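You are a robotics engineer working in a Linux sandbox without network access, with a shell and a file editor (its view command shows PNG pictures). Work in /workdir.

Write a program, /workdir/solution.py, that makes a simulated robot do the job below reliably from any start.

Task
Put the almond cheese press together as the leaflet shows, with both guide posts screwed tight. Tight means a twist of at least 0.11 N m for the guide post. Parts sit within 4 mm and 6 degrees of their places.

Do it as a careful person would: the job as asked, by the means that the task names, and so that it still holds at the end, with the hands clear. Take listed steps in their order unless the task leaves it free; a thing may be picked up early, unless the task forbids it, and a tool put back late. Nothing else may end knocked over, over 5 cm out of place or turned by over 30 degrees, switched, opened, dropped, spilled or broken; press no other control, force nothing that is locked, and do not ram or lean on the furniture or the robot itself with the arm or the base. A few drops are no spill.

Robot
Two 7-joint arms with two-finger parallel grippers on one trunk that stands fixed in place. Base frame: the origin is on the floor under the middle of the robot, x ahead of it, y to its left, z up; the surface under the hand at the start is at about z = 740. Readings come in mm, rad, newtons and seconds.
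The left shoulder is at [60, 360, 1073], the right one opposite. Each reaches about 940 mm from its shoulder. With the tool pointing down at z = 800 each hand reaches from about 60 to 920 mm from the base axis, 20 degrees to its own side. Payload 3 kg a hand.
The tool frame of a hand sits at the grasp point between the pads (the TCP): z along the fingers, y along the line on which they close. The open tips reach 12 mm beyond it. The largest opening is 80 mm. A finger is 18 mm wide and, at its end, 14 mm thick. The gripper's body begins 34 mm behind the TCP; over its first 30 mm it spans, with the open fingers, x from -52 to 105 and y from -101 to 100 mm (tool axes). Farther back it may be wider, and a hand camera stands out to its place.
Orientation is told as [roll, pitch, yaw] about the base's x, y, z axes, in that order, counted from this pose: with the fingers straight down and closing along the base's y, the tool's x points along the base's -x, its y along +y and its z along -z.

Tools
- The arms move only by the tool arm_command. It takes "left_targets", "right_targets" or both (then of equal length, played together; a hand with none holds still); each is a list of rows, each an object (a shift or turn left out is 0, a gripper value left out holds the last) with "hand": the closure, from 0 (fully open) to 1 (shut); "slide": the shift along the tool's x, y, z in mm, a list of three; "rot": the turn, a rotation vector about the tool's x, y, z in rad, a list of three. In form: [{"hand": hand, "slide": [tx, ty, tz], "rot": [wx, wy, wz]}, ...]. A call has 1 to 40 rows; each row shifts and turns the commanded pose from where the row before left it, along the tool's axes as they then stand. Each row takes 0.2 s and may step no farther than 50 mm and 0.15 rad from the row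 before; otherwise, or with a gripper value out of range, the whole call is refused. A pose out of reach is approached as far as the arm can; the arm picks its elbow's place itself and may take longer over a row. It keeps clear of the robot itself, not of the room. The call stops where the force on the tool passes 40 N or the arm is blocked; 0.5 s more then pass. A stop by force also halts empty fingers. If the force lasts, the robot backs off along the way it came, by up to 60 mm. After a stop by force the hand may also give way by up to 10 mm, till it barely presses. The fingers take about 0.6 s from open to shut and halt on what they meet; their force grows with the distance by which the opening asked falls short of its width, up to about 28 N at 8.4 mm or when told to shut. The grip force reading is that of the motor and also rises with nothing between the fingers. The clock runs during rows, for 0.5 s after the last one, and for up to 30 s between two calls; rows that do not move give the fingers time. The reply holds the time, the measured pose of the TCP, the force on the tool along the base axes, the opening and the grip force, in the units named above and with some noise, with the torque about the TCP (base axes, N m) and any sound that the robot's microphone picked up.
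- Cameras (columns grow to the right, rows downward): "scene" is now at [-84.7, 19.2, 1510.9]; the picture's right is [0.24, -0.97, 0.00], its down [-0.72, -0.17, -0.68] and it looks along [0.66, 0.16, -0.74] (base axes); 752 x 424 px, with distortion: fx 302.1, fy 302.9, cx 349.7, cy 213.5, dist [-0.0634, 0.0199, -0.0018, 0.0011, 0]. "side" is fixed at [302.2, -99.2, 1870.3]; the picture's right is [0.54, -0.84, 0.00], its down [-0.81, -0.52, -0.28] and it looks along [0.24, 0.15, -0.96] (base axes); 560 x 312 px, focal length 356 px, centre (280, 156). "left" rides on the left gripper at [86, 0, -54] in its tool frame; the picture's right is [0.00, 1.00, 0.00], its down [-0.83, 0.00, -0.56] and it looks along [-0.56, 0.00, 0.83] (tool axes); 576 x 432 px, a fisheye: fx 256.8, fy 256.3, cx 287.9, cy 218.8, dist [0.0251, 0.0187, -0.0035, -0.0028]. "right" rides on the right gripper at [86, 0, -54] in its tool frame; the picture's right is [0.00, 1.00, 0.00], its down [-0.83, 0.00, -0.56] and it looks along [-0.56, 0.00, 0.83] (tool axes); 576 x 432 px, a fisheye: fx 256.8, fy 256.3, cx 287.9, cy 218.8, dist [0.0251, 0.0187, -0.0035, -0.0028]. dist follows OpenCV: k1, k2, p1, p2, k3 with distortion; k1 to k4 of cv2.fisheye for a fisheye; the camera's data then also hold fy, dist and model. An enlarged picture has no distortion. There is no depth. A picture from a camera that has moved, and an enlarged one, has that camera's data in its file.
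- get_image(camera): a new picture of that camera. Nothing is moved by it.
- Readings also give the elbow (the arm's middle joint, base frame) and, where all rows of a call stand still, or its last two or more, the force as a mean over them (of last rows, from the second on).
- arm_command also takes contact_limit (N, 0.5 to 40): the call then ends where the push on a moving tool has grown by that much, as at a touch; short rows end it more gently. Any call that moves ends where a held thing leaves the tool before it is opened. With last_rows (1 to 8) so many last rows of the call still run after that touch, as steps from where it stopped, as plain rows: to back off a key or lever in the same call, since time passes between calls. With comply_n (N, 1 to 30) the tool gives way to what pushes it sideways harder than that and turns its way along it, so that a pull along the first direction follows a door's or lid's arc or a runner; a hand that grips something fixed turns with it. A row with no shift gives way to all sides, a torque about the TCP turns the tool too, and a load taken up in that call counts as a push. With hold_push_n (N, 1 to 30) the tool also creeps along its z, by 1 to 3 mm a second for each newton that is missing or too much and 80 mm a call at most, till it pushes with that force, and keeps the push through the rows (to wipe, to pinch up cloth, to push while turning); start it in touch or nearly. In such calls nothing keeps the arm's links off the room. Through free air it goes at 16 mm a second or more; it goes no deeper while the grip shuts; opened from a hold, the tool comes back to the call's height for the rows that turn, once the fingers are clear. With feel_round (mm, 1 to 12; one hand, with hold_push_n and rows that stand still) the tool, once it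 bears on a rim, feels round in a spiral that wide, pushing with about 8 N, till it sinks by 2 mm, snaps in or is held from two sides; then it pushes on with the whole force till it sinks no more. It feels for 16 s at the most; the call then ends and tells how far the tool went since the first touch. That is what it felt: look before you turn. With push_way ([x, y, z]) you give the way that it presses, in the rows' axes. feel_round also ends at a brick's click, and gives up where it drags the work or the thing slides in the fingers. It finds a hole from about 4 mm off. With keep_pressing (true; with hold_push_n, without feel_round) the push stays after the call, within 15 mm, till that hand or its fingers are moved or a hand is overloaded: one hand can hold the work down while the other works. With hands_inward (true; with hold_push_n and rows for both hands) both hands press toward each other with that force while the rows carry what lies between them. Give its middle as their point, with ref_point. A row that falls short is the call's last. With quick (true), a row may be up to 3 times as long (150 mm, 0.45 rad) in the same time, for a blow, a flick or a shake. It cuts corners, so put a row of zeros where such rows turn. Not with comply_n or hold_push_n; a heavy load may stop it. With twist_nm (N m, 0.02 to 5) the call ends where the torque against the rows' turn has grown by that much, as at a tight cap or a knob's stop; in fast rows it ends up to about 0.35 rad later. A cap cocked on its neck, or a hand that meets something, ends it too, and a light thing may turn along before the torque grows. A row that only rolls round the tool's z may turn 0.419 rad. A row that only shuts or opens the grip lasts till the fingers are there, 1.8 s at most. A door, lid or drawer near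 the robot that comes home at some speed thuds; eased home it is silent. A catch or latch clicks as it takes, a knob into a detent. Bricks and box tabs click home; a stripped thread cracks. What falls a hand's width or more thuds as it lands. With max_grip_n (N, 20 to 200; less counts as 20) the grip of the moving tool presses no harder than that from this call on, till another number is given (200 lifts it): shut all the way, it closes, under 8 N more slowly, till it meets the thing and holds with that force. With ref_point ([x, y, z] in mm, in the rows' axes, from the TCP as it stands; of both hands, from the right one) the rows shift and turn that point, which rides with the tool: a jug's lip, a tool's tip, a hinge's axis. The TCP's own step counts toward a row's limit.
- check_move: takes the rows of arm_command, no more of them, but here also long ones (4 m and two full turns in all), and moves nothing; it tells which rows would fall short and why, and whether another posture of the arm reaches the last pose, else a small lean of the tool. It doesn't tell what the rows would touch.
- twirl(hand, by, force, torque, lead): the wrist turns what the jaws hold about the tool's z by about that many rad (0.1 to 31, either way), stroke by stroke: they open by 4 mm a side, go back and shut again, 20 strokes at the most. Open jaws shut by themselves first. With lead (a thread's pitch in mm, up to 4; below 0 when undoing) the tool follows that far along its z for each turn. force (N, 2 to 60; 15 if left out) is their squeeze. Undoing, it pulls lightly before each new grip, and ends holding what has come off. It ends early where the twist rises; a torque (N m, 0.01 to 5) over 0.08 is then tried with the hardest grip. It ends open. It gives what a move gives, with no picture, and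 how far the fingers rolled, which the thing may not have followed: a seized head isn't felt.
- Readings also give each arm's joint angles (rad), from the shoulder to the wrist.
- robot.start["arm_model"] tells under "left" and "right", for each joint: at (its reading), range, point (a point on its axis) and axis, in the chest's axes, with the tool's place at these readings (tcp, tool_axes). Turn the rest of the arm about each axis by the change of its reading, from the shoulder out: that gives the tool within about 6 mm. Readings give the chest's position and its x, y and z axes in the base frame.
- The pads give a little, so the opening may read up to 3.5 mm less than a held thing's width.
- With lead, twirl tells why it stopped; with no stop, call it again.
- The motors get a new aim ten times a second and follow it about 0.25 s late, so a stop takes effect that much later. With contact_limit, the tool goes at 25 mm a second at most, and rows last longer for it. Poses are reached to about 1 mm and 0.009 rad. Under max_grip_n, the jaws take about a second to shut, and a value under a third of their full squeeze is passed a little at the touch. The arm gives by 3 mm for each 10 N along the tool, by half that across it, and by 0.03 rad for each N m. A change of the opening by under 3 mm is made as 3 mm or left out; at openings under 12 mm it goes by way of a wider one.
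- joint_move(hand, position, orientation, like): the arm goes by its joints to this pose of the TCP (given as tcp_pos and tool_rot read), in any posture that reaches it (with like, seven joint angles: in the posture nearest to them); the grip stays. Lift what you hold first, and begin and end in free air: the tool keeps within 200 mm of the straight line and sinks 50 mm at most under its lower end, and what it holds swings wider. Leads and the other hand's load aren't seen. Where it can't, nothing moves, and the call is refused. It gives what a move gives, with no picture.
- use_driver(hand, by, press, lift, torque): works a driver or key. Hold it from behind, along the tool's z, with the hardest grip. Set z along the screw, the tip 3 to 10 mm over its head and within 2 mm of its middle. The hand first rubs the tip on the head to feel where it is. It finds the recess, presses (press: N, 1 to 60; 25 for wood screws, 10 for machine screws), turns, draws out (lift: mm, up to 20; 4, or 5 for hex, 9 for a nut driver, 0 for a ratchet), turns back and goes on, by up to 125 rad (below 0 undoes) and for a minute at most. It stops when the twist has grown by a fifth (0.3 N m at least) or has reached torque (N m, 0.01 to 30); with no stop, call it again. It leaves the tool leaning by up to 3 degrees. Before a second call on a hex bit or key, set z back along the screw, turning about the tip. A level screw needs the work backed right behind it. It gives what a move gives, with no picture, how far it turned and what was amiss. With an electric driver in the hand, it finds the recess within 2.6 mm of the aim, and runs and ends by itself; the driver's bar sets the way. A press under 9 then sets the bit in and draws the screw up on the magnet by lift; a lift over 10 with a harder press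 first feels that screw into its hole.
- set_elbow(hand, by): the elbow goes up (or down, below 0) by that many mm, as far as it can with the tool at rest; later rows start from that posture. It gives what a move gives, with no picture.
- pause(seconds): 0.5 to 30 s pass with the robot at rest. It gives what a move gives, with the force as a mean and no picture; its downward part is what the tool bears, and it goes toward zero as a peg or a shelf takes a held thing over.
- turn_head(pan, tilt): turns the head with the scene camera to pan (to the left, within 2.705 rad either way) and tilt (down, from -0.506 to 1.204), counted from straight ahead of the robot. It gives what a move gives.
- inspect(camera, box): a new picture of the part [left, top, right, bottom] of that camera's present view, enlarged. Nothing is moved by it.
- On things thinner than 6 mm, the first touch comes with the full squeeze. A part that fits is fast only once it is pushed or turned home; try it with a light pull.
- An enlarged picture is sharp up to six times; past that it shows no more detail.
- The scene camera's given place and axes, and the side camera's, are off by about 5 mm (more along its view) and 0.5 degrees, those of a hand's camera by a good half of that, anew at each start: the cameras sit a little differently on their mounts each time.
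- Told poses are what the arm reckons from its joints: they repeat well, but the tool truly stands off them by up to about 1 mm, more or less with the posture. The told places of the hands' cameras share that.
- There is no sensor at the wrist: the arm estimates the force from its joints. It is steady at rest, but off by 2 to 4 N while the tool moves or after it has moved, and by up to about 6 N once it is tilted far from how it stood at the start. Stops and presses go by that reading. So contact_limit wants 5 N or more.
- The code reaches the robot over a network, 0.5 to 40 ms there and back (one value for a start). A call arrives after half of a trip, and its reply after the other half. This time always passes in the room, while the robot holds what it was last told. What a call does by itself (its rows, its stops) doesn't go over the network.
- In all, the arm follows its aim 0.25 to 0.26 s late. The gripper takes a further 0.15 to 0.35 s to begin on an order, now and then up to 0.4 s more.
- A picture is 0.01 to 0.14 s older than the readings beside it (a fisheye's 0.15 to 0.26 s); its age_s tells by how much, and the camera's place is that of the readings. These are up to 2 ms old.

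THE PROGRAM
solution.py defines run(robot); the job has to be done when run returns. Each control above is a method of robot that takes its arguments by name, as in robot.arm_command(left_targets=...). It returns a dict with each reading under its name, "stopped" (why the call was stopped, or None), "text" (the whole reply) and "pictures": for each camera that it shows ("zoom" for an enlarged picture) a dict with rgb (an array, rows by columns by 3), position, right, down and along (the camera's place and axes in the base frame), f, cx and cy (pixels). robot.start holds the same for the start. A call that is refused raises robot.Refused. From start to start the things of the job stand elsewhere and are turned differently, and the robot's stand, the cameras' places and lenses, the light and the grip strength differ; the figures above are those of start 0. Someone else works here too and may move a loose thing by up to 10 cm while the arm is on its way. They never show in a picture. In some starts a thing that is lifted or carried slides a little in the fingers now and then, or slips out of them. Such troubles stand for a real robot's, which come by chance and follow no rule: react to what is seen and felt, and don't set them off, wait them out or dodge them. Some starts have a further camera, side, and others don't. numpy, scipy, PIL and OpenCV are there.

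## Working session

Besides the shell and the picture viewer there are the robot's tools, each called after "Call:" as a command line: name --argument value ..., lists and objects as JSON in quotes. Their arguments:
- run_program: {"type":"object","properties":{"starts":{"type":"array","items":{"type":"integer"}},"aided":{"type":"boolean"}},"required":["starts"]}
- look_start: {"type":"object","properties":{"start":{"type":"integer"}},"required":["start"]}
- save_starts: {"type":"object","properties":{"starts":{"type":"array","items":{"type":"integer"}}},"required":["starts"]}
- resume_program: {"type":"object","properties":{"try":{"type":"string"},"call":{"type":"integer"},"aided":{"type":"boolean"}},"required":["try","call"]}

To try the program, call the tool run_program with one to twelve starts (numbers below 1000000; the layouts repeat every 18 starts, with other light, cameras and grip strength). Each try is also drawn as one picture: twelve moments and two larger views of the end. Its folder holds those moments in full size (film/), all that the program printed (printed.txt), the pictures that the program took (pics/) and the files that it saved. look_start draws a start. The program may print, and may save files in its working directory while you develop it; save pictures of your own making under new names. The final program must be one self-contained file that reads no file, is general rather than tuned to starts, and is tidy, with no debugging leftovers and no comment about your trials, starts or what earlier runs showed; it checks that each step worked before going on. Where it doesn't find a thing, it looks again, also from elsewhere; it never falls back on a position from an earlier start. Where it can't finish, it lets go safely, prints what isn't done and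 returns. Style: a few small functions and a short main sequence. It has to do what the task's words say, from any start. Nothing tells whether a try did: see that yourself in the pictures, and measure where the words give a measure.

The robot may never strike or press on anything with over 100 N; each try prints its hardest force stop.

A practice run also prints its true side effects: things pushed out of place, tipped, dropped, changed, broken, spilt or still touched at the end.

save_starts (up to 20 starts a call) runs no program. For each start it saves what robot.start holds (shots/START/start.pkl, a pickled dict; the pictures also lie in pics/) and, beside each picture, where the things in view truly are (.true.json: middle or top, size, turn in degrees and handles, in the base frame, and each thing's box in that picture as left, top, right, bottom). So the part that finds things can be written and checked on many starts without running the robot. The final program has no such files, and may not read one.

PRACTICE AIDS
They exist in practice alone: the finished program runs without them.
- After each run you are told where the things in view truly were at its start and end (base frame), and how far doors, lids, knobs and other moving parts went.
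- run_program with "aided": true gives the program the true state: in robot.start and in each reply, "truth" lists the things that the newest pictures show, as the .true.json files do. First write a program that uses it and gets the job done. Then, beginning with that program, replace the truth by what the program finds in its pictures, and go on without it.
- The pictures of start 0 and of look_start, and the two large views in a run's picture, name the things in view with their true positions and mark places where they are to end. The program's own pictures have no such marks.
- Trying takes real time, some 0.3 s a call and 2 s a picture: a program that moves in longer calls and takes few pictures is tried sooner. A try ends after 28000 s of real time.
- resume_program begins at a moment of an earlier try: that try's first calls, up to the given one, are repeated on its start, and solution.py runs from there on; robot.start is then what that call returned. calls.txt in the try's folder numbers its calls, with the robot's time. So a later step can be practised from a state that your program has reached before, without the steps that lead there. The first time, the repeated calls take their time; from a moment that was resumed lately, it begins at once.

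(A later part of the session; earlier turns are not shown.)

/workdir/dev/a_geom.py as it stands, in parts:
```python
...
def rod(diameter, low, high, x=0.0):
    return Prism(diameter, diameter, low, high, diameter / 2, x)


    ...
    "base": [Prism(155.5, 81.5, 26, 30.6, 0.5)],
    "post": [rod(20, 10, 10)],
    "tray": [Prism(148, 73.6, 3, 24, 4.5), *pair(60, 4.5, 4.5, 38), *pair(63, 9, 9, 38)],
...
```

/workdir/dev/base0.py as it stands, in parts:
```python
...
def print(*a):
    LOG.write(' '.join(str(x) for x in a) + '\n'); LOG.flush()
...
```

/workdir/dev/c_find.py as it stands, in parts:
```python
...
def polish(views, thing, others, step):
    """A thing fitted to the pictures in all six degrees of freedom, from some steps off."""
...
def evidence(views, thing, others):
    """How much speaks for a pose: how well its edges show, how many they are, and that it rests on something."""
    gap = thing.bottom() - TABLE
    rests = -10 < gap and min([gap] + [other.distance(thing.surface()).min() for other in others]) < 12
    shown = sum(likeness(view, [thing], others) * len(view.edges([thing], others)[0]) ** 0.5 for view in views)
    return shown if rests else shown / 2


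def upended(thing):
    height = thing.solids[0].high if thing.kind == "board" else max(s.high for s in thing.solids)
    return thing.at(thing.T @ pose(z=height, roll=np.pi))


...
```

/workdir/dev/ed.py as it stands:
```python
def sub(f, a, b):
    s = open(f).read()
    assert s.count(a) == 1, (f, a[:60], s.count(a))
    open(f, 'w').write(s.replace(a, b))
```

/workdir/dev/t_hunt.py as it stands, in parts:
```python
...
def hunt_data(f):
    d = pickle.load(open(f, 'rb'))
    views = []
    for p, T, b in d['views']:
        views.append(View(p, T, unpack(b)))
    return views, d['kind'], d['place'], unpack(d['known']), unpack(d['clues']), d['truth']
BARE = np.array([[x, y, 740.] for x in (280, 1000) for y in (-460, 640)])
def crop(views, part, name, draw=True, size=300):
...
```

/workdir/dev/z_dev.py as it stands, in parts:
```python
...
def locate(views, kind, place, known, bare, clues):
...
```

```bash
cd /workdir/dev; cat f_plan.py g_job.py
```

```text
# ---------------------------------------------------------------- planning

HOVER = 60.0
SPARE = 14.0
ENVELOPE = Prism(222, 80, 26, 195, 20.0)
Grasp = namedtuple("Grasp", "T width cost fitting")
SHUT = [Grasp(pose(pitch=pitch), -SPARE, 0, False) for pitch in (0, -0.3, 0.3, -0.6)]
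# Where the fingers may take a part: (x, y, z, yaw) in its frame, its width there, a cost,
# and how far the hand may lean when it fits the part that way (None: only to set it aside).
HOLDS = {
    "post": [((0, 0, 143, 0), 20, 0, 0.0)] + [((0, 0, z, 0), 20, 3, None) for z in (35, 85)],
    "tray": [((0, y, 22, 0), 2.5, 0, 0.3) for y in (-38.7, 38.7)],
    "mould": [((0, 0, 42, 0), 58, 0, 0.3), ((0, 0, 13, 0), 58, 3, None)],
    "follower": [((0, 0, 70, 0), 24, 0, 0.3), ((0, 0, 40, 0), 24, 3, None), ((0, 0, 6, 0), 49, 6, None)],
    "board": [((x, 0, 16, 0), 52, abs(x) / 30, 0.3) for x in (-24, -12, 0, 12, 24)]
    + [((48, 0, 33, yaw), 10, 1, None) for yaw in np.radians([-120, -105, -90, -75, -60, 60, 75, 90, 105, 120])],
    "weight": [((0, 0, 19, 0), 54, 0, 0.3)],
    "bar": [((0, 0, 16, 0), 30, 0, 0.3)] + [((x, 0, 16, 0), 30, abs(x) / 30, None) for x in (-60, -30, 30, 60)],
}
# The slant at which a tall part lies on its side.
LYING = {"post": np.pi / 2, "mould": np.pi / 2, "follower": 1.765}


@lru_cache(None)
def grasps(kind):
    """All grasps of a part, the best first; a tall one can be taken at any slant, and by the finger tips."""
    points = Thing(kind, np.eye(4)).surface()
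    slants, backs = (range(-20, 21), (0, 5, 10)) if kind in LYING else (range(-2, 6), (0, 3))
    options = [Grasp(pose(*place, pitch) @ pose(z=back), width, cost + 3 * abs(pitch) + back / 3,
                     most is not None and abs(pitch) <= most and not back)
               for place, width, cost, most in HOLDS[kind] for pitch in 0.15 * np.array(slants) for back in backs]
    return sorted((g for g in options if Thing("hand", g.T, BODY).distance(points).min() > 4), key=lambda g: g.cost)


def stance(arm, T, grasp, points, turnable):
    """The best way to hold a part at T by the grasp: (cost, the part's pose turned to suit)."""
    best = np.inf, None
    for yaw in np.radians(np.arange(0, 360, 15 if turnable else 180)):
        hand = T @ pose(yaw=yaw) @ grasp.T
        cost = (2 * lean(hand) + 20 * max(0, lean(hand) - 0.85)
                + 0.1 * arm.roll(hand) ** 2 + max(0, arm.stretch(hand) - 680) / 25)
        if cost < best[0] and lean(hand) < 1.0 and arm.reaches(hand) and arm.reaches(lifted(hand, HOVER)):
            tips = Thing("hand", hand, fingers(min(80, grasp.width + SPARE)))
            room, tip_room = clearance(body(arm, hand), points), clearance(tips, points)
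            cost += max(0, 25 - room) / 8 + max(0, 12 - tip_room) / 8 + max(0, 4.5 - tip_room)
            cost += 3 * sum(norm((hand - failed)[:2] @ [0, 30, 0, 1]) < 10 for failed in arm.failures) ** 2
            if cost < best[0] and room > 5 and tip_room > 2:
                best = cost, T @ pose(yaw=yaw)
    return best


Plan = namedtuple("Plan", "cost arm grasp start end")


def plan(cell, part, start, ends, into_press, later=False):
    """The best way for one hand to carry a part from start to one of the ends (cost, pose), or None.

    With later, the part is to be taken when the press has grown to its full height.
    """
    points, best = cell.obstacles(part), Plan(np.inf, None, None, None, None)
    crowd = np.vstack([points, carry(cell.press[0].T, skin(ENVELOPE))]) if later else points
    for grasp, arm in itertools.product(grasps(part.kind), cell.arms):
        if grasp.cost > best.cost or into_press and not grasp.fitting:
            continue
        taking, first = stance(arm, start, grasp, crowd, part.kind in ROUND)
        for extra, end in ends:
            if grasp.cost + taking + extra < best.cost:
                putting, last = stance(arm, end, grasp, points, part.kind in ROUND)
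                if grasp.cost + taking + extra + putting < best.cost:
                    best = Plan(grasp.cost + taking + extra + putting, arm, grasp, first, last)
    return best if best.arm else None


def free_spots(cell, part, slant=0.0):
    """Places on the bare table, between the arms, where the part could stand or lie: (cost, pose)."""
    taken, bare = cKDTree(cell.obstacles(part)[:, :2]), cKDTree(cell.bare[:, :2])
    yaws = (60, 135, 225, 300) if slant else (0,) if part.kind in ROUND else range(0, 180, 30)
    spots = []
    for x, y, yaw in itertools.product(range(350, 651, 25), range(-200, 351, 25), np.radians(yaws)):
        thing = part.at(pose(x, y, 0, yaw, slant))
        foot = thing.surface()[:, :2]
        room = taken.query(foot)[0].min()
        if room > 25 and np.mean(bare.query(foot)[0] < 10) > 0.5 and foot[:, 0].min() > 310:
            cost = max(0, 70 - room) / 15 + norm([x - 500, y - 50]) / 300 + abs(np.cos(yaw)) / 3
            spots.append((cost, lifted(thing.T, TABLE - thing.bottom())))
    best = []
    for cost, T in sorted(spots, key=lambda spot: spot[0]):
        if len(best) < 16 and all(norm((T - other)[:2] * [60, 0, 60, 1]) > 70 for _, other in best):
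            best.append((cost, T))
    return best


def staging(cell, part, slot):
    """Spots for a part on its way to a slot: first those where it stands ready, then those to stand it up from."""
    ready = [(cost + way.cost, T) for cost, T in free_spots(cell, part)
             if (way := plan(cell, part, T, [(0, slot)], True, later=True))]
    yield ready
    if part.kind in LYING:
        yield [(cost + way.cost, T) for cost, T in free_spots(cell, part, LYING[part.kind])
               if (way := plan(cell, part, T, ready[:3], False))]


def hindrances(cell, part, goals):
    """The loose parts that keep the hands from taking a part to one of the goals, the nearest first."""
    gaps = {t: t.distance(part.surface()).min() for t in cell.loose if t is not part and t.kind in HOLDS}
    near, cleared = sorted((t for t in gaps if gaps[t] < 110), key=gaps.get), copy.copy(cell)
    cleared.loose = [t for t in cell.loose if t not in near]
    return near if plan(cleared, part, part.T, goals, False) else []


# A push starts with the shut fingers at the origin of its frame and runs along the frame's x.
Push = namedtuple("Push", "cost frame stroke outcome")


def tippings(cell, part):
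    """The pushes that lay a flat part from its edge onto its foot."""
    height, thickness = part.solids[0].width, part.solids[0].high
    for side in (-1, 1) if part.kind in REVERSIBLE else (-1,):
        x, y, _ = side * part.T[:3, 2]
        frame = pose(*(part.T @ pose(z=thickness / 2))[:2, 3], TABLE, np.arctan2(y, x))
        fallen = part.at(frame @ pose((thickness + height) / 2, yaw=np.pi / 2))
        yield Push(max(0, 20 - fallen.distance(cell.obstacles(part)).min()),
                   frame @ pose(-thickness / 2 - 20, 0, height + 4), 17 + height / 2, fallen.T)


def shoves(cell, part, goals):
    """The pushes that slide a part over the table to where a hand can take it to one of the goals."""
    points = cell.obstacles(part)
    for yaw, length in itertools.product(np.radians(range(0, 360, 30)), (30, 45, 60, 120, 210)):
        frame = pose(*part.middle[:2], TABLE, yaw)
        x, y, _ = carry(inv(frame), part.surface()).T
        poses = [pose(*step * frame[:3, 0]) @ part.T for step in range(15, length + 1, 15)]
        if part.bottom() < TABLE + 3 and all(part.at(T).distance(points).min() > 2 for T in poses):
            if way := plan(cell, part, poses[-1], goals, False):
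                yield Push(way.cost + length / 40, frame @ pose(x[abs(y) < 20].min() - 18, 0, 18), length + 6, poses[-1])


# ---------------------------------------------------------------- handling

def glance(cell, arm, part):
    """From above a part: bring it and its neighbours up to date, or find that it has gone."""
    view = arm.look()
    for thing in cell.loose:
        if thing.kind != "leaflet" and thing.distance(part.T[None, :3, 3]) < 200:
            move = follow(view, [thing], cell.others(thing), 12)
            if move is not None:
                thing.T = move @ thing.T
            elif thing is part:
                cell.lose(part)
                raise Trouble(f"the {part.kind} is not where it was")
    move = follow(arm.look([part]), [part], cell.others(part), 3)
    if move is not None:
        part.T = move @ part.T


def check_hold(arm):
    """Make sure that the load is in the fingers, and find how it sits there."""
    part = arm.load
    view = arm.look([part], 24)
    if not arm.holds():
        raise Trouble(f"the {part.kind} slipped out of the fingers")
    yaw = 0.01 * (part.kind not in ROUND)
    held = refine([view], [part], arm.T, [1, 1, 1, 0.002, 0.002, yaw], [], (1.5, 1.0, 0.7))[0]
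    grid = grid_of((7.5, 1.5), 0, (15, 1.5), 0, (0.21, 0.015), 0)
    slid = search([view], [part], arm.T, grid[grid[:, 2] <= 0])
    slid = refine([view], shifted([part], slid), arm.T, [2, 1, 2, 0.005, 0.02, yaw], [], (1.5, 1.0, 0.7))[0] @ slid
    scores = [likeness(view, shifted([part], move), []) for move in (held, slid)]
    if max(scores) > 0.3:
        sank = scores[1] > scores[0] + 0.05 and (slid @ arm.T - arm.T)[2, 3] < 1
        part.T = (slid if sank else held) @ part.T
        arm.hold = inv(arm.T) @ part.T


def take(cell, part, way):
    arm, grasp = way.arm, way.grasp
    part.T = way.start
    arm.grip(grasp.width + SPARE)
    travel(cell, arm, lifted(part.T @ grasp.T, HOVER))
    glance(cell, arm, part)
    goal = part.T @ grasp.T
    arm.way = way._replace(start=part.T)
    arm.move(lifted(goal, HOVER), 1.5)
    arm.lower(goal)
    if arm.T[2, 3] < goal[2, 3] + 3:
        arm.grip(0)
    if not arm.holds():
        cell.lose(part)
        raise Trouble(f"the fingers did not close on the {part.kind}")
    x, _, z = (inv(arm.T) @ goal)[:3, 3]
    arm.load, arm.hold = part, pose(x, 0, z) @ inv(grasp.T)
    if arm.go(lifted(arm.T, 30), 8.0):
        raise Trouble(f"the {part.kind} did not come up")
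    check_hold(arm)


def bring_down(arm, end, depth):
    """Lower the load from depth above the pose end till it touches; returns how high it then is."""
    arm.move(lifted(end @ inv(arm.hold), depth + 14), 1.5)
    arm.go(arm.aim(lifted(end, depth + 4)), 4.0)
    arm.lower(arm.aim(lifted(end, -6)))
    return arm.load.T[2, 3] - end[2, 3]


def release(arm):
    arm.load = None
    arm.grip(arm.way.grasp.width + SPARE)
    arm.way = None
    arm.move(lifted(arm.T, HOVER))


def set_down(cell, arm, end):
    part, depth = arm.load, 14 * (arm.load.kind == "post")
    travel(cell, arm, lifted(end @ inv(arm.hold), depth + 25))
    check_hold(arm)
    if bring_down(arm, end, depth) > 5 or not arm.holds():
        raise Trouble(f"the {part.kind} did not come down in its spot")
    release(arm)
    part.T = end
    glance(cell, arm, part)


def push(cell, part, pushes):
    """Make the best of the pushes on a part, and look where it has gone."""
    options = []
    for option, arm, tips in itertools.product(pushes, cell.arms, SHUT):
        shift = pose(*option.stroke * option.frame[:3, 0])
        points = np.vstack([cell.obstacles(), carry(inv(shift), cell.obstacles(part))])
        cost, start = stance(arm, option.frame, tips, points, True)
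        if start is not None:
            options.append((cost + option.cost, arm, start @ tips.T, shift, option.outcome))
    if not options:
        raise Trouble(f"no hand can get at the {part.kind}")
    _, arm, start, shift, outcome = min(options, key=lambda option: option[0])
    arm.grip(0)
    travel(cell, arm, lifted(start, HOVER))
    arm.move(lifted(start, HOVER), 1.5)
    arm.lower(start)
    arm.lower(shift @ arm.T)
    arm.move(lifted(arm.T, HOVER))
    cell.lose(part, outcome)
    survey(cell)


def relocate(cell, part, spots):
    """Carry a part to the best of the spots; returns whether a hand could."""
    if way := plan(cell, part, part.T, spots, False):
        take(cell, part, way)
        set_down(cell, way.arm, way.end)
    return way is not None


def set_aside(cell, part, slot):
    """Make the next move that brings a part nearer to being fitted."""
    if part.kind not in LYING and abs(part.T[2, 2]) < 0.35:
        return push(cell, part, tippings(cell, part))
    goals = []
    for spots in staging(cell, part, slot):
        if relocate(cell, part, spots):
            return None
        goals += spots[:3]
    for other in hindrances(cell, part, goals):
        spots = [(cost, T) for cost, T in free_spots(cell, other) if part.distance(other.at(T).core()).min() > 130]
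        if relocate(cell, other, spots):
            return None
    return push(cell, part, shoves(cell, part, goals))


def let_go(cell, arm):
    """Lower whatever is still between the fingers till it rests, and draw the open hand up."""
    if arm.load:
        if arm.opening > 1.2:
            arm.lower(lifted(arm.T, TABLE - 5 - arm.load.bottom()))
        cell.lose(arm.load, arm.way.start, arm.way.end)
    release(arm)


def free_hands(cell):
    """Put back what a hand still holds, or else let it go where it is."""
    for arm in cell.arms:
        if arm.load:
            arm.command([{}])
            if arm.holds():
                with suppress(Trouble):
                    set_down(cell, arm, arm.way.start)
        if arm.way:
            let_go(cell, arm)


def persist(cell, action, *arguments):
    """Try an action till it works, freeing the hands and looking round after each failure."""
    for arm in cell.arms:
        arm.failures = []
    for _ in range(8):
        try:
            free_hands(cell)
            for arm in cell.arms:
                if abs(arm.joints[2]) > 1.1:
                    park(cell, arm)
            if cell.press and not cell.surveyed:
                survey(cell)
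            return action(cell, *arguments)
        except Trouble as trouble:
            print(f"Setback: {trouble}.")
            cell.surveyed = False
            for arm in cell.arms:
                arm.failures.append(arm.target)
    raise Trouble("the setbacks did not end")


def withdraw(cell):
    """Free the hands and take them aside."""
    try:
        free_hands(cell)
        for arm in cell.arms:
            park(cell, arm)
    except Trouble as trouble:
        print(f"A hand may not be clear: {trouble}.")


# ---------------------------------------------------------------- the press

THREAD, PITCH, TIGHT = 5.0, 1.25, 0.19
# For each part: what carries it, how high its place is on that, and how far it sinks in on the way there.
Seat = namedtuple("Seat", "support height depth")
SEATS = {"post": Seat("base", 26 + THREAD, 8), "tray": Seat("base", 26, 5), "mould": Seat("tray", 4, 20),
         "follower": Seat("mould", 4, 51), "board": Seat("base", 109, 86), "weight": Seat("board", 16, 26),
         "bar": Seat("base", 177, 18)}
# The leaflet's order, with each part's place along the press.
STEPS = [("post", 100), ("post", -100), ("tray", 0), ("mould", 38), ("mould", -38), ("follower", 38),
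         ("follower", -38), ("board", 0), ("weight", 48), ("weight", -48), ("bar", 0)]


def slot_of(cell, kind, x):
    """The pose in which a part belongs, x along the press, and the things that guide it there."""
    base, seat = cell.press[0], SEATS[kind]
    target = carry(base.T, np.array([x, 0, 0]))[:2]
    support = min((t for t in cell.press if t.kind == seat.support), key=lambda t: norm(t.xy - target))
    guides = [t for t in cell.press if t.kind == "post"] if kind in ("board", "bar") else [support]
    return support.T @ pose(x * (kind != "follower"), 0, seat.height), guides


def in_place(part, slot):
    off = inv(slot) @ part.T
    return (norm(off[:2, 3]) < 3.5 and -THREAD - 2 < off[2, 3] < 3.5 and lean(off) < 0.06
            and (part.kind in ROUND or abs(off[1, 0]) < 0.06))


def track_press(cell, arm):
    """Follow the press in the hand's wide view; returns how it has moved."""
    move = follow(arm.look(), cell.press, cell.loose, 30, 0.15)
    if move is None:
        raise Trouble("the press is not where it was")
    move_press(cell, move)
    return move


def sight(cell, way, guides, height):
    """Measure the guides with the empty hand that high over the way's end; returns how they have moved."""
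    way.arm.grip(way.grasp.width + SPARE)
    travel(cell, way.arm, lifted(way.end @ way.grasp.T, height))
    rough = track_press(cell, way.arm)
    fine = follow(way.arm.look(guides), guides, cell.others(*guides), 3, 0.015)
    return rough if fine is None else fine @ rough


def check_seat(cell, arm, part, end):
    """Make sure in the hand's camera that the part sits in its place."""
    part.T, others = end, cell.others(part)
    view = arm.look([part], 24)
    rough = search([view], [part], end, grid_of((6, 1.5), (6, 1.5), (6, 1.5), 0, 0, 0), others)
    fine = refine([view], shifted([part], rough), end, [2, 2, 2, 0.02, 0.02, 0.02], others)[0]
    seen = part.at(fine @ rough @ end)
    if likeness(view, [seen], others) < 0.3 or not in_place(seen, end):
        cell.lose(part)
        raise Trouble(f"the {part.kind} is not seen in its place")


def coax(arm, end):
    """Help a load that has stopped short: press on it and, if it does not give, feel round for the way in."""
    stuck = arm.T[2, 3]
    arm.press()
    check_hold(arm)
    if arm.T[2, 3] > stuck - 2 and arm.load.T[2, 3] > end[2, 3] + 2:
        arm.press(feel_round=3)
    arm.lower(arm.aim(lifted(end, -6)))
    check_hold(arm)


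def insert(cell, arm, end):
    """Lower the load into its place, measuring it anew each time it won't go home."""
    part, seat = arm.load, SEATS[arm.load.kind]
    travel(cell, arm, lifted(end @ inv(arm.hold), seat.depth + 25))
    for _ in range(3):
        check_hold(arm)
        if bring_down(arm, end, seat.depth) > 2:
            coax(arm, end)
        if -4 < part.T[2, 3] - end[2, 3] < 2.5 and arm.holds():
            release(arm)
            return check_seat(cell, arm, part, end)
        arm.go(lifted(arm.T, end[2, 3] + seat.depth + 25 - part.T[2, 3]), 6.0)
    raise Trouble(f"the {part.kind} does not go home")


def nearest(cell, kind, slot):
    return min((t for t in cell.loose if t.kind == kind), key=lambda t: norm(t.xy - slot[:2, 3]))


def prepare(cell, kind, x, later=False):
    """Move the next part of a kind till a hand can fit it: (the part, the way to do so)."""
    for _ in range(4):
        slot = slot_of(cell, kind, x)[0]
        part = nearest(cell, kind, slot)
        way = plan(cell, part, part.T, [(0, slot)], True, later)
        if way and not (later and part.T[2, 3] > TABLE + 2):
            return part, way
        set_aside(cell, part, slot)
    raise Trouble(f"no hand can fit the {kind}")


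def screw(cell, post, x):
    """Turn a post that stands on its stud till it is down and tight."""
    way = plan(cell, post, post.T, [(0, post.T)], True)
    if not way:
        raise Trouble("no hand can get at the post")
    arm, goal = way.arm, sight(cell, way, [post], HOVER) @ way.end @ way.grasp.T
    arm.way = way
    arm.move(lifted(goal, HOVER), 1.5)
    arm.lower(goal)
    stopped = None
    for _ in range(6):
        if not stopped and arm.call("twirl", hand=arm.side, by=30, force=20, torque=0.07, lead=PITCH):
            stopped = arm.call("twirl", hand=arm.side, by=0.3, force=60, torque=TIGHT, lead=PITCH)
    release(arm)
    post.T = lifted(slot_of(cell, "post", x)[0], -THREAD)
    track_press(cell, arm)
    check_seat(cell, arm, post, post.T)
    if "torque asked" not in (stopped or ""):
        raise Trouble("the post is not tight")


def fit(cell, kind, x):
    """Put a part of a kind in its place, x along the press, unless one is there."""
    slot = slot_of(cell, kind, x)[0]
    part = next((t for t in cell.others() if t.kind == kind and in_place(t, slot)), None)
    if not part:
        part, way = prepare(cell, kind, x)
        height = 25 + SEATS[kind].depth * (kind in ("board", "bar"))
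        end = sight(cell, way, slot_of(cell, kind, x)[1], height) @ way.end
        take(cell, part, way._replace(end=end))
        insert(cell, way.arm, end)
    if part in cell.loose:
        cell.loose.remove(part)
        cell.press.append(part)
    if kind == "post":
        screw(cell, part, x)


def run(robot):
    cell, steps = Cell(robot), list(STEPS)
    try:
        persist(cell, calibrate)
        for kind in ("board", "bar"):
            with suppress(Trouble):
                persist(cell, prepare, kind, 0, True)
        while steps:
            persist(cell, fit, *steps[0])
            steps.pop(0)
        persist(cell, survey)
        print("The press is together.")
    except Trouble as trouble:
        print(f"Stopped: {trouble}. Not done: {', '.join(kind for kind, _ in steps) or 'the last check'}.")
    withdraw(cell)
```

```bash
cd /workdir/dev; cat z_dev.py z_res.py z_cfg.py build.sh t_loc.py t_stat.py lg.sh ev.sh; ls ../runs
```

```text
# ================================================================ development only
import functools, pickle, time, traceback, warnings
warnings.filterwarnings('ignore', message='Gimbal')
LOG = open('log.txt', 'w')
NAMES = {'press base': 'base', 'drip tray': 'tray', 'cheese mould': 'mould', 'follower': 'follower', 'iron weight': 'weight',
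         'pressing board': 'board', 'tie bar': 'bar', 'guide post': 'post', 'peg block': 'stand', 'cheese press leaflet': 'leaflet'}
DEV = {'n': 0, 'depth': 0, 'truth': [], 'pic': 0, 'fit': 0}
DROPS, DROP_ROWS = [], (3, 26)
np.set_printoptions(precision=2, suppress=True, linewidth=200)


def log(*a):
    LOG.write('  ' * DEV['depth'] + ' '.join(str(x) for x in a) + '\n'); LOG.flush()


def pv(T):
    r = Rotation.from_matrix(T[:3, :3]).as_euler('xyz')
    return '(%.1f %.1f %.1f | %.3f %.3f %.3f)' % (*T[:3, 3], *r[::-1])


def tv(T):
    return '[%.2f %.2f %.2f | %.4f %.4f %.4f]' % (*T[:3, 3], *Rotation.from_matrix(T[:3, :3]).as_rotvec())


def vs_truth(t):
    c = [q for q in DEV['truth'] if NAMES.get(q['name']) == t.kind]
    if not c or t.kind == 'leaflet':
        return ''
    q = min(c, key=lambda q: norm(np.array(q['centre'][:2]) - t.xy))
    return 'TRUE %s z%s yaw %s tilt %s err %s' % (q['centre'][:2], q['foot_top_z'], q['yaw'], q['tilt'], t.xy - q['centre'][:2])


def show(x):
    if isinstance(x, Thing): return x.kind + pv(x.T)
    if isinstance(x, Arm): return x.side
    if isinstance(x, Cell): return ''
    if type(x).__name__ == 'Plan': return 'Plan(%.2f %s g%s w%s from %s to %s)' % (x.cost, x.arm.side, pv(x.grasp.T), x.grasp.width, pv(x.start), pv(x.end))
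    if type(x).__name__ == 'generator': return ''
    if isinstance(x, list): return ' '.join(show(y) for y in x)
    if isinstance(x, np.ndarray) and x.shape == (4, 4): return pv(x)
    return str(x)[:120]


class Spy:
    def __init__(s, robot):
        s._r, s.start, s.Refused = robot, robot.start, robot.Refused
        DEV['truth'] = robot.start.get('truth', [])

    def __getattr__(s, name):
        def call(**kw):
            arm = next((a for a in DEV['cell'].arms if a.load and a.side + '_targets' in kw), None)
            rows = kw[arm.side + '_targets'] if arm else []
            if arm and DEV.get('drop') is not None and arm.load.kind in DROPS and 'slide' in rows[0] and DEV['drop'] < len(rows):
                k, DEV['drop'] = DEV['drop'], None
                DROPS.remove(arm.load.kind)
                rows = [dict(x) for x in rows[:k + 3]]
                rows[k]['hand'] = max(0, 1 - (arm.way.grasp.width + 10) / 80)
                s._r.arm_command(**{arm.side + '_targets': rows})
                r = s._r.arm_command(**{arm.side + '_targets': [{'hand': 1.0}]})
                r['stopped'] = 'DEV DROP: the held thing left the tool'
                DEV['n'] += 1
            else:
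                if arm and DEV.get('drop') is not None and 'slide' in rows[0]: DEV['drop'] -= len(rows)
                r = getattr(s._r, name)(**kw)
            DEV['n'] += 1
            if r.get('truth'):
                DEV['truth'] = r['truth']
            side = kw.get('hand') or next((k[:-8] for k in kw if k.endswith('_targets')), None)
            opts = {k: v for k, v in kw.items() if not k.endswith('_targets')}
            if name in ('get_image', 'inspect'):
                DEV['pic'] += 1
                log('#%d' % DEV['n'], name, opts, 'pic', DEV['pic'])
            elif side and side + '_tcp_pos' in r:
                rows = kw.get(side + '_targets', [])
                if rows != [{}] or r['stopped']:
                    log('#%d t%.0f' % (DEV['n'], r['t']), name[:5], side[0], len(rows), opts or '', r[side + '_tcp_pos'], r[side + '_tool_rot'], 'F', r[side + '_contact_force'],
                        'w', r[side + '_grip_width'], 'q', np.round(r[side + '_joint angles'], 1)[:3], (r['stopped'] or '')[:90])
                extra = [l for l in r['text'].splitlines() if not l.startswith(('left_', 'right_', 't:', 'chest', 'head pan')) and 'joints allow' not in l and 'force on the tool changed' not in l]
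                if extra: log('   TEXT', ' / '.join(extra)[:700])
            else:
                log('#%d' % DEV['n'], name, opts, r.get('text', '')[:100].replace('\n', ' '))
            return r
        return call


def traced(name):
    f = globals()[name]
    @functools.wraps(f)
    def g(*a, **k):
        if name == 'glance': DEV['part'] = a[2]
        if name == 'calibrate': DEV['cell'] = a[0]
        if False and [f.name for f in traceback.extract_stack()].count('insert'):
            c, v = DEV['cell'], a[0].look()
            m = settle(v, c.press, c.loose, 30, 0.15)
            log('LOADED', a[0].load.kind, 'shift', (m @ c.press[0].T - c.press[0].T)[:2, 3], 'like %.2f sight %.2f' % (likeness(v, shifted(c.press, m), c.loose), in_sight(v, c.press, c.loose)),
                'off-like', np.array([likeness(v, shifted(c.press, settle(v, shifted(c.press, pose(*d)), c.loose, 6, 0.05) @ pose(*d)), c.loose) for d in ((40, 0), (0, 40), (-40, 0), (0, -40))]))
        if name == 'take' and a[1].kind in DROPS:
            DEV['drop'] = int(DEV['rng'].integers(*((4, 14) if a[1].kind == 'post' else DROP_ROWS)))
        log('>', name, *[show(x) for x in a]); DEV['depth'] += 1
        try:
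            r = f(*a, **k)
            if name in ('seated', 'bring_down'): log('=', name, r)
            return r
        except Trouble as e:
            log('!! TROUBLE', e); raise
        finally:
            DEV['depth'] -= 1
            if name == 'survey':
                for t in a[0].press + a[0].loose: log('   ', show(t), vs_truth(t))
            if name == 'calibrate':
                log('corr', [tv(x.mount) for x in a[0].arms], tv(a[0].correction))
            if name == 'check_hold' and a[0].load:
                log('hold', a[0].load.kind, tv(a[0].hold @ a[0].way.grasp.T), vs_truth(a[0].load))
    globals()[name] = g


for _n in ('calibrate', 'survey', 'glance', 'check_hold', 'take', 'release', 'set_down', 'set_aside', 'sight', 'screw', 'insert', 'fit',
           'check_seat', 'bring_down', 'find_press', 'hunt', 'push', 'withdraw', 'let_go'):
    if _n in globals(): traced(_n)

_refine = refine
def refine(views, things, frame, sigma, others=(), *a, **k):
    move, fix, q = _refine(views, things, frame, sigma, others, *a, **k)
    names = [f.name for f in traceback.extract_stack()]
    if 'confirm' not in names and 'locate' not in names and not ('glance' in names and views[0].pic.get('model') and things[0] is not DEV.get('part') and norm(things[0].xy - DEV['part'].xy) > 20):
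        t = things[0].at(move @ things[0].T)
        v = corrected(views[0], fix)
        DEV['fit'] += 1
        log('fit%d' % DEV['fit'], show(t), 'd', tv(inv(things[0].T) @ t.T), 'q %.2f like %.2f' % (q, likeness(v, shifted(things, move), others)), vs_truth(t))
        im = cv2.resize(v.pic['rgb'], None, fx=1.5, fy=1.5)
        for u in v.edges(shifted(things, move), others)[1]:
            cv2.circle(im, tuple(int(x) for x in ((u + 0.5) * 1.5 - 0.5) * 8), 8, (255, 0, 255), -1, cv2.LINE_AA, 3)
        cv2.putText(im, 'fit%d %s q%.2f' % (DEV['fit'], t.kind, q), (5, 22), 0, 0.8, (255, 255, 0), 2)
        cv2.imwrite('fit%03d.jpg' % DEV['fit'], im[..., ::-1], [cv2.IMWRITE_JPEG_QUALITY, 85])
    return move, fix, q


_locate = locate
def locate(views, kind, place, known, bare, clues):
    t0 = time.process_time()
    part = _locate(views, kind, place, known, bare, clues)
    DEV['fit'] += 1
    pack = lambda ts: [(t.kind, t.T, [tuple(s) for s in t.solids]) for t in ts]
    pickle.dump(dict(views=[(v.pic, v.T, pack(v.blockers)) for v in views], kind=kind, place=place, known=pack(known), clues=pack(clues), bare=bare, truth=DEV['truth']),
                open('hunt%03d.pkl' % DEV['fit'], 'wb'))
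    log('LOCATE hunt%03d' % DEV['fit'], kind, place, '%.0fs' % (time.process_time() - t0), part and (show(part), 'mid', part.middle, 'tilt %.0f' % np.degrees(lean(part.T)),
        np.array([likeness(v, [part], known) for v in views])), [(q['centre'], q['tilt'], q['foot_top_z']) for q in DEV['truth'] if NAMES.get(q['name']) == kind])
    return part


_run = run
def run(robot):
    t0 = time.time()
    DEV['rng'] = np.random.default_rng(int(robot.start['pictures']['scene']['rgb'].sum()))
    try:
        _run(Spy(robot))
    except Exception:
        log(traceback.format_exc()); print(traceback.format_exc()[-600:])
    print('real %.0f s cpu %.0f s' % (time.time() - t0, time.process_time()))


def calibrate(cell):
    import re
    DEV['cell'] = cell
    v = [np.array([float(x) for x in s.replace('|', '').split()]) for s in re.findall(r'\[([-0-9. |]+)\]', CORR)]
    for arm, m in zip(cell.arms, v):
        arm.mount = twist(m)
    cell.correction = twist(v[2])
    cell.robot.get_image(camera='scene')
    cell.press = [Thing(k, pose(*p)) for k, p in PRESS]
    cell.clues = [Thing(k, pose(*p)) for k, p in CLUES]
    cell.loose = [Thing(k, pose(*p)) for k, p in LOOSE]


_run2 = run
def run(robot):
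    robot.start['pictures'] = {s: robot.get_image(camera=s)['pictures'][s] for s in ('left', 'right', 'scene')}
    _run2(robot)

CORR = "corr ['[-88.13 0.31 56.35 | 1.8778 1.8795 0.5832]', '[-88.57 -1.30 54.67 | 1.8780 1.8770 0.5788]'] [0.30 -0.69 3.78 | -0.0138 0.0012 -0.0032]"
PRESS = [('base', (655.8, 162.5, 740, 1.579))]
CLUES = [('post', (689, 309, 800))]
LOOSE = []
STEPS = STEPS[:2]
#!/bin/bash
# usage: build.sh [extra files]
cd /workdir/dev; cat a_geom.py b_vision.py c_find.py d_arm.py e_cell.py f_plan.py g_job.py "$@" > ../solution.py; python3 -m py_compile ../solution.py && wc -l ../solution.py
from t_hunt import *
import glob
for f in sys.argv[1:]:
    views, kind, place, known, clues, truth = hunt_data(f)
    t0 = time.time(); a = locate(views, kind, place, known, BARE, clues)
    if not a: print(f, kind, None, [(q['centre'], q['tilt']) for q in truth if NAMES.get(q['name']) == kind]); continue
    q = min((q for q in truth if NAMES.get(q['name']) == kind), key=lambda q: norm(a.middle - q['centre']))
    print(f[8:], kind, '%.0fs' % (time.time() - t0), 'tilt %.0f true %d' % (np.degrees(lean(a.T)), q['tilt']), 'err', (a.middle - q['centre']).round(1), 'like %.2f' % np.mean([likeness(v, [a], known) for v in views]), flush=True)
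import sys, re, numpy as np, collections
np.set_printoptions(precision=1, suppress=True, linewidth=200)
for d in sys.argv[1:]:
    L = [l.strip() for l in open(d + '/log.txt')]
    holds = collections.defaultdict(list); side = None; sights = []; downs = []
    for i, l in enumerate(L):
        if l.startswith('> check_hold'): side = l.split()[-1]
        if l.startswith('hold') and l.split()[1] in ('post', 'mould', 'follower', 'weight'):
            holds[side].append([float(x) for x in l.split('[')[1].split()[:3]])
        if l.startswith('> sight'):
            kind = re.search(r'\) (\w+)\(', l.split('))')[1] and ') ' + l.split(')) ')[1]).group(1); arm = l.split()[3][0]
            fits = []
            for m in L[i + 1:]:
                if m.startswith('>'): break
                if m.startswith('fit') and 'err' in m: fits.append(m)
            if len(fits) > 1: sights.append('%s:%s%s' % (arm, kind[:2], np.array([float(x) for x in fits[1].split('err [')[1].rstrip(']').split()])))
        if l.startswith('= bring_down'): downs.append(float(l.split()[-1]))
    print(d, [l for l in L if l.startswith('corr')][0][5:].replace("'", '')[:110])
    print('   hold', {k: np.median(v, 0) for k, v in holds.items()}, 'downs', np.round(downs).astype(int)[:30])
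    print('   ', ' '.join(sights[:13]))
#!/bin/bash
# usage: lg.sh folder  -> compact log
grep -v "get_image\|inspect\|TEXT stops so far" $1/log.txt | sed 's/^ *//; s/arm_c //; s/{.contact_limit.: 7}/CL/; s/stopped in row/stop/; s/TRUE //; s/ 0.000 0.000)/)/g; s/ -0.000 0.000)/)/g; s/{.hand.*lead.: 1.25}//; s/<<run_path>.View object at 0x[0-9a-f]*>//g' | cut -c1-${2:-200}
#!/bin/bash
# usage: ev.sh folder before after [nth range]
grep -v "get_image\|inspect" $1/log.txt | sed 's/^ *//; s/arm_c //; s/{.contact_limit.: 7}/CL/; s/stopped in row/stop/; s/TRUE //' | awk -v B=$2 -v A=$3 '{l[NR]=$0} /!! TROUBLE/{ if(!(l[NR-1] ~ /!! TROUBLE/) && !(l[NR-1] ~ /^hold/ && l[NR-2] ~ /!! TROUBLE/)) t[++n]=NR} END{for(i=1;i<=n;i++) if(i>='${4:-1}' && i<='${5:-99}'){print "-----",i; for(k=t[i]-B;k<=t[i]+A;k++) print substr(l[k],1,215)}}'
002_start0
003_start0
004_start0
005_start0
006_start0
007_start19
007_start20
007_start21
007_start22
007_start23
007_start24
007_start25
007_start26
007_start27
007_start29
007_start32
007_start34
008_start0
008_start1
009_start1
010_start0
010_start1
011_start2
011_start3
011_start4
011_start5
011_start6
011_start7
011_start8
011_start9
012_start10
012_start11
012_start13
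013_start10
013_start11
013_start13
013_start15
014_start100
014_start101
014_start102
014_start103
014_start104
014_start105
014_start106
014_start107
014_start108
014_start109
014_start110
014_start111
015_start101
015_start107
016_start101
016_start102
016_start105
016_start107
016_start111
017_start0
018_start106
019_start102
019_start103
019_start104
019_start105
019_start107
019_start109
019_start110
019_start111
019_start112
019_start113
019_start114
019_start115
020_start103
020_start112
020_start115
020_start116
020_start117
020_start118
020_start119
020_start120
020_start121
020_start122
020_start123
020_start124
021_start117
022_start100
022_start101
022_start102
022_start103
022_start104
022_start105
022_start106
022_start107
022_start109
022_start110
023_start100
024_start100
```

```bash
cd /workdir/dev; mkdir -p old6; cp [a-g]_*.py old6/; python3 - <<'E'
from ed import sub
sub('a_geom.py','"post": [rod(20, 10, 10)],','"post": [rod(20, 16, 16)],')
E
: > z_cfg.py; ./build.sh; cat t_hunt.py; nproc; ls ../runs/02[2-4]*/hunt*.pkl
```

```text
1471 ../solution.py
import sys, pickle
from common import *
exec(''.join(open('/workdir/dev/' + f).read() for f in 'a_geom.py b_vision.py c_find.py d_arm.py e_cell.py f_plan.py g_job.py'.split()))
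def unpack(ts): return [Thing(k, T, [Prism(*s) for s in ss]) for k, T, ss in ts]
def hunt_data(f):
    d = pickle.load(open(f, 'rb'))
    views = []
    for p, T, b in d['views']:
        views.append(View(p, T, unpack(b)))
    return views, d['kind'], d['place'], unpack(d['known']), unpack(d['clues']), d['truth']
BARE = np.array([[x, y, 740.] for x in (280, 1000) for y in (-460, 640)])
def crop(views, part, name, draw=True, size=300):
    ims = []
    for v in views:
        uv = v.pixels(part.surface()); c = (uv.min(0) + uv.max(0)) / 2; r = (uv.max(0) - uv.min(0)).max() * 0.7
        M = np.array([[size / 2 / r, 0, size / 2 - c[0] * size / 2 / r], [0, size / 2 / r, size / 2 - c[1] * size / 2 / r]])
        im = cv2.warpAffine(v.pic['rgb'], M, (size, size), flags=cv2.INTER_CUBIC)
        if draw:
            for u in v.edges([part])[1]: cv2.circle(im, tuple(int(x) for x in M @ [*u, 1]), 1, (255, 0, 255), -1)
        ims.append(im)
    cv2.imwrite(name, np.hstack(ims)[..., ::-1])
    return np.hstack(ims)
if __name__ == '__main__':
    views, kind, place, known, clues, truth = hunt_data(sys.argv[1])
    part = locate(views, kind, place, known, BARE, clues)
    print(part.T, [q for q in truth if kind in q['name']])
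    cv2.imwrite('/tmp/h.png', np.vstack([crop(views, part, '/tmp/h.png', False), crop(views, part, '/tmp/h.png')])[..., ::-1])
    import resource; print('peak MB', resource.getrusage(resource.RUSAGE_SELF).ru_maxrss / 1024)
2
../runs/022_start100/hunt039.pkl
../runs/022_start103/hunt039.pkl
../runs/022_start104/hunt039.pkl
../runs/022_start106/hunt039.pkl
../runs/022_start107/hunt041.pkl
../runs/023_start100/hunt004.pkl
../runs/024_start100/hunt004.pkl
../runs/024_start100/hunt008.pkl
../runs/024_start100/hunt040.pkl
../runs/024_start100/hunt044.pkl
```

```bash
cd /workdir/dev; time python3 t_loc.py ../runs/02[2-4]*/hunt*.pkl
```

```text
022_start100/hunt039.pkl post 14s tilt 90 true 90 err [0.3 1.2 0.2] like 0.74
022_start103/hunt039.pkl post 15s tilt 0 true 0 err [-0.5 -2.4  0.5] like 0.61
022_start104/hunt039.pkl post 13s tilt 90 true 90 err [0.  0.5 0. ] like 0.78
022_start106/hunt039.pkl post 15s tilt 0 true 0 err [ 1.7  0.4 -0.6] like 0.64
022_start107/hunt041.pkl post 14s tilt 0 true 0 err [-0.2 -1.2 -0.8] like 0.63
023_start100/hunt004.pkl post 12s tilt 89 true 90 err [0.1 1.5 0.9] like 0.73
024_start100/hunt004.pkl post 13s tilt 89 true 90 err [0.  1.2 0.8] like 0.75
024_start100/hunt008.pkl post 11s tilt 90 true 90 err [0.4 0.7 0. ] like 0.67
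024_start100/hunt040.pkl post 12s tilt 90 true 90 err [-1.  1.  0.] like 0.73
024_start100/hunt044.pkl post 11s tilt 90 true 90 err [-1.2  0.3  0.2] like 0.75
real	2m12.686s
user	2m12.486s
sys	0m0.376s
```

```bash
cd /workdir/dev; cat > t_loc2.py <<'E'
from t_hunt import *
rows=[]
for f in sys.argv[1:]:
    views, kind, place, known, clues, truth = hunt_data(f)
    a = locate(views, kind, place, known, BARE, clues)
    print(f, evidence(views,a,known), evidence(views,polish(views,upended(a),known,1.5),known))
    rows.append(crop(views[:2], a, '/tmp/h.png', True, 320))
while len(rows)%2: rows.append(0*rows[0])
cv2.imwrite('/tmp/h.png', np.vstack([np.hstack(rows[i:i+2]) for i in range(0,len(rows),2)])[..., ::-1])
E
python3 t_loc2.py ../runs/022_start10[04]/hunt039.pkl ../runs/024_start100/hunt*.pkl
```

```text
../runs/022_start100/hunt039.pkl 37.231944936186686 35.659228262277566
../runs/022_start104/hunt039.pkl 45.81949689029932 40.851395007217434
../runs/024_start100/hunt004.pkl 38.147373832126505 34.90756179545248
../runs/024_start100/hunt008.pkl 32.48398080270594 29.280930360238216
../runs/024_start100/hunt040.pkl 40.407803313207175 38.10195758672781
../runs/024_start100/hunt044.pkl 43.27344649866575 40.291227366302955
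```

View /tmp/h.png

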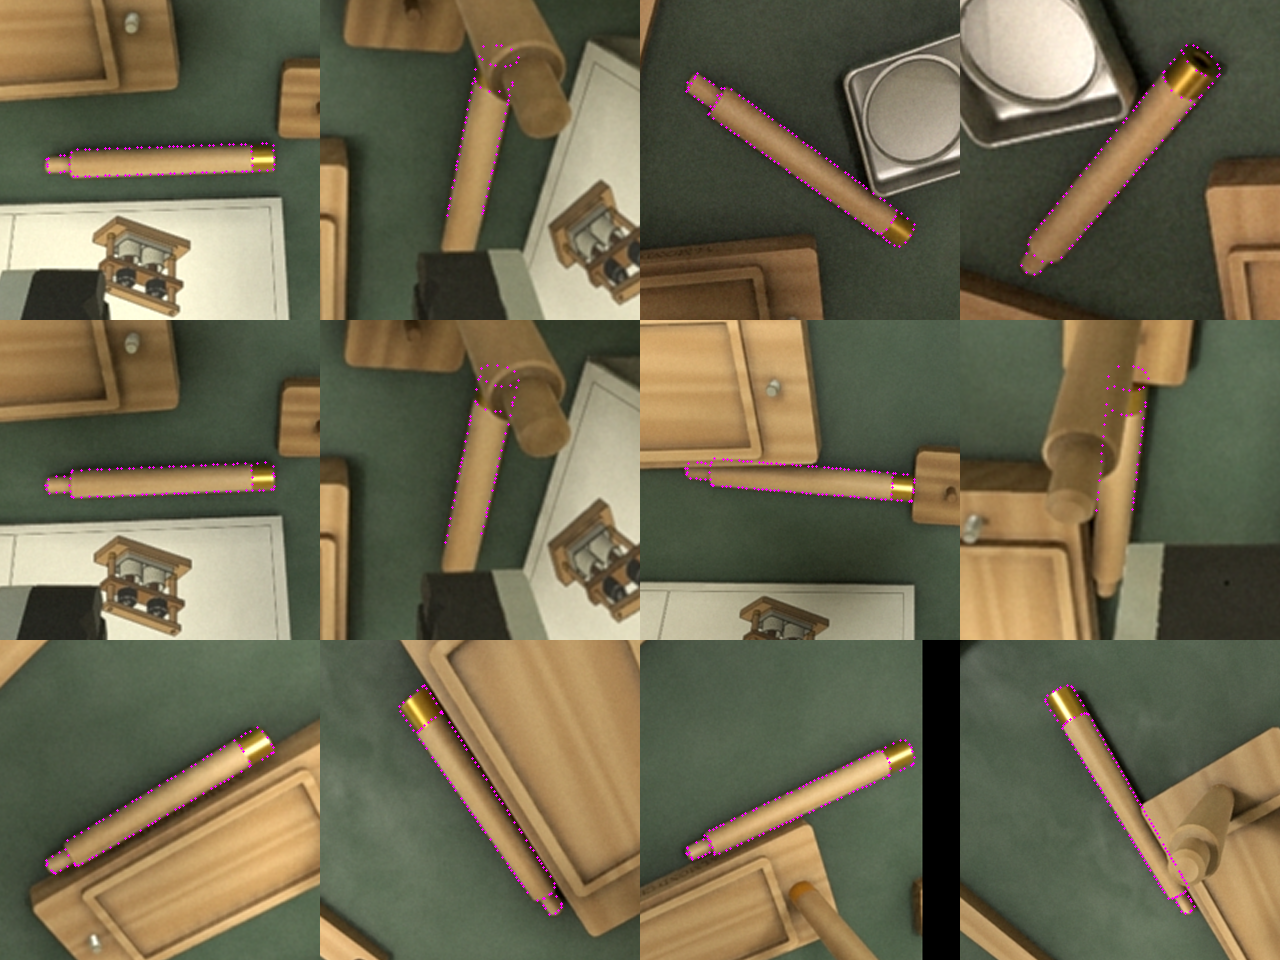

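```bash
cd /workdir/dev; awk 'length>120{print FILENAME": "FNR": "length": "$0}' [a-g]_*.py; python3 -m pyflakes ../solution.py 2>&1 | head; cat t_plan.py | head -40
```

```text
e_cell.py: 123: 123:     pads = [Thing("pads", arm.T, [Prism(19.1, 8.4, -10, 4, 0.3, 0.0, side * (arm.opening / 2 + 5.1)) for side in (-1, 1)])]
f_plan.py: 135: 121:                 yield Push(way.cost + length / 40, frame @ pose(x[abs(y) < 20].min() - 18, 0, 18), length + 6, poses[-1])
python3.13: No module named pyflakes
from common import *
G=load('a_geom.py','b_vision.py','c_find.py','d_arm.py','e_cell.py','f_plan.py','g_job.py')
globals().update(G)
class Fake:
    def __init__(s,n): s.start=pickle.load(open(f'/workdir/shots/{n}/start.pkl','rb'))
def world(n):
    cell=Cell(Fake(n))
    for t in truth(n):
        k=NAMES[t['name']]; y=np.radians(t['yaw'])
        T=pose(*t['centre'][:2],t['foot_top_z'][0],y)
        if k=='leaflet': T=T@pose(0,-96.5,2,roll=np.radians(60))
        (cell.press if k=='base' else cell.loose).append(Thing(k,T))
    cell.bare=AREA[(AREA[:,1]>-440)&(AREA[:,0]>290)][::3]+[0,0,740]
    cl=[np.zeros((0,3))]
    for f in glob.glob(f'/workdir/shots/{n}/pics/*scene.true.json'):
        for t in json.load(open(f))['things']:
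            if t['name'] not in NAMES and 'leaflet' not in t['name']:
                cl.append(Thing('x',pose(*t['centre'][:2],t['foot_top_z'][0],np.radians(t['yaw'])),[Prism(*t['size'][:2],0,t['size'][2],1.0)]).surface())
    cell.clutter=np.vstack(cl)
    return cell
def d(w): return '%s p%.2f x%.0f c%.1f'%(w.arm.side[0],Rotation.from_matrix(w.grasp.T[:3,:3]).as_euler('xyz')[1],w.grasp.T[0,3],w.cost)
def take(cell,part,way): out.append(part.kind[:3]+'['+d(way)+']'); cell.cur=part
def set_down(cell,arm,end): cell.cur.T=end; out.append('@%d,%d'%tuple(end[:2,3]))
def persist(cell,f,*a): return f(cell,*a)
G.update(take=take,set_down=set_down,insert=lambda c,a,e:setattr(c.cur,'T',e),withdraw=lambda *a:0,sight=lambda *a:np.eye(4),screw=lambda *a:0,persist=persist,calibrate=lambda c:0,survey=lambda c:0,travel=lambda *a:0)
if __name__=='__main__':
  for n in range(int(sys.argv[1]),18,2):
    out=[]; t0=time.time(); c=world(n); G['Cell']=lambda r:c
    try: G['run'](None)
    except Exception as e: out.append('FAIL %r'%e)
    print(n,'%.0fs'%(time.time()-t0),' '.join(out),flush=True)
```

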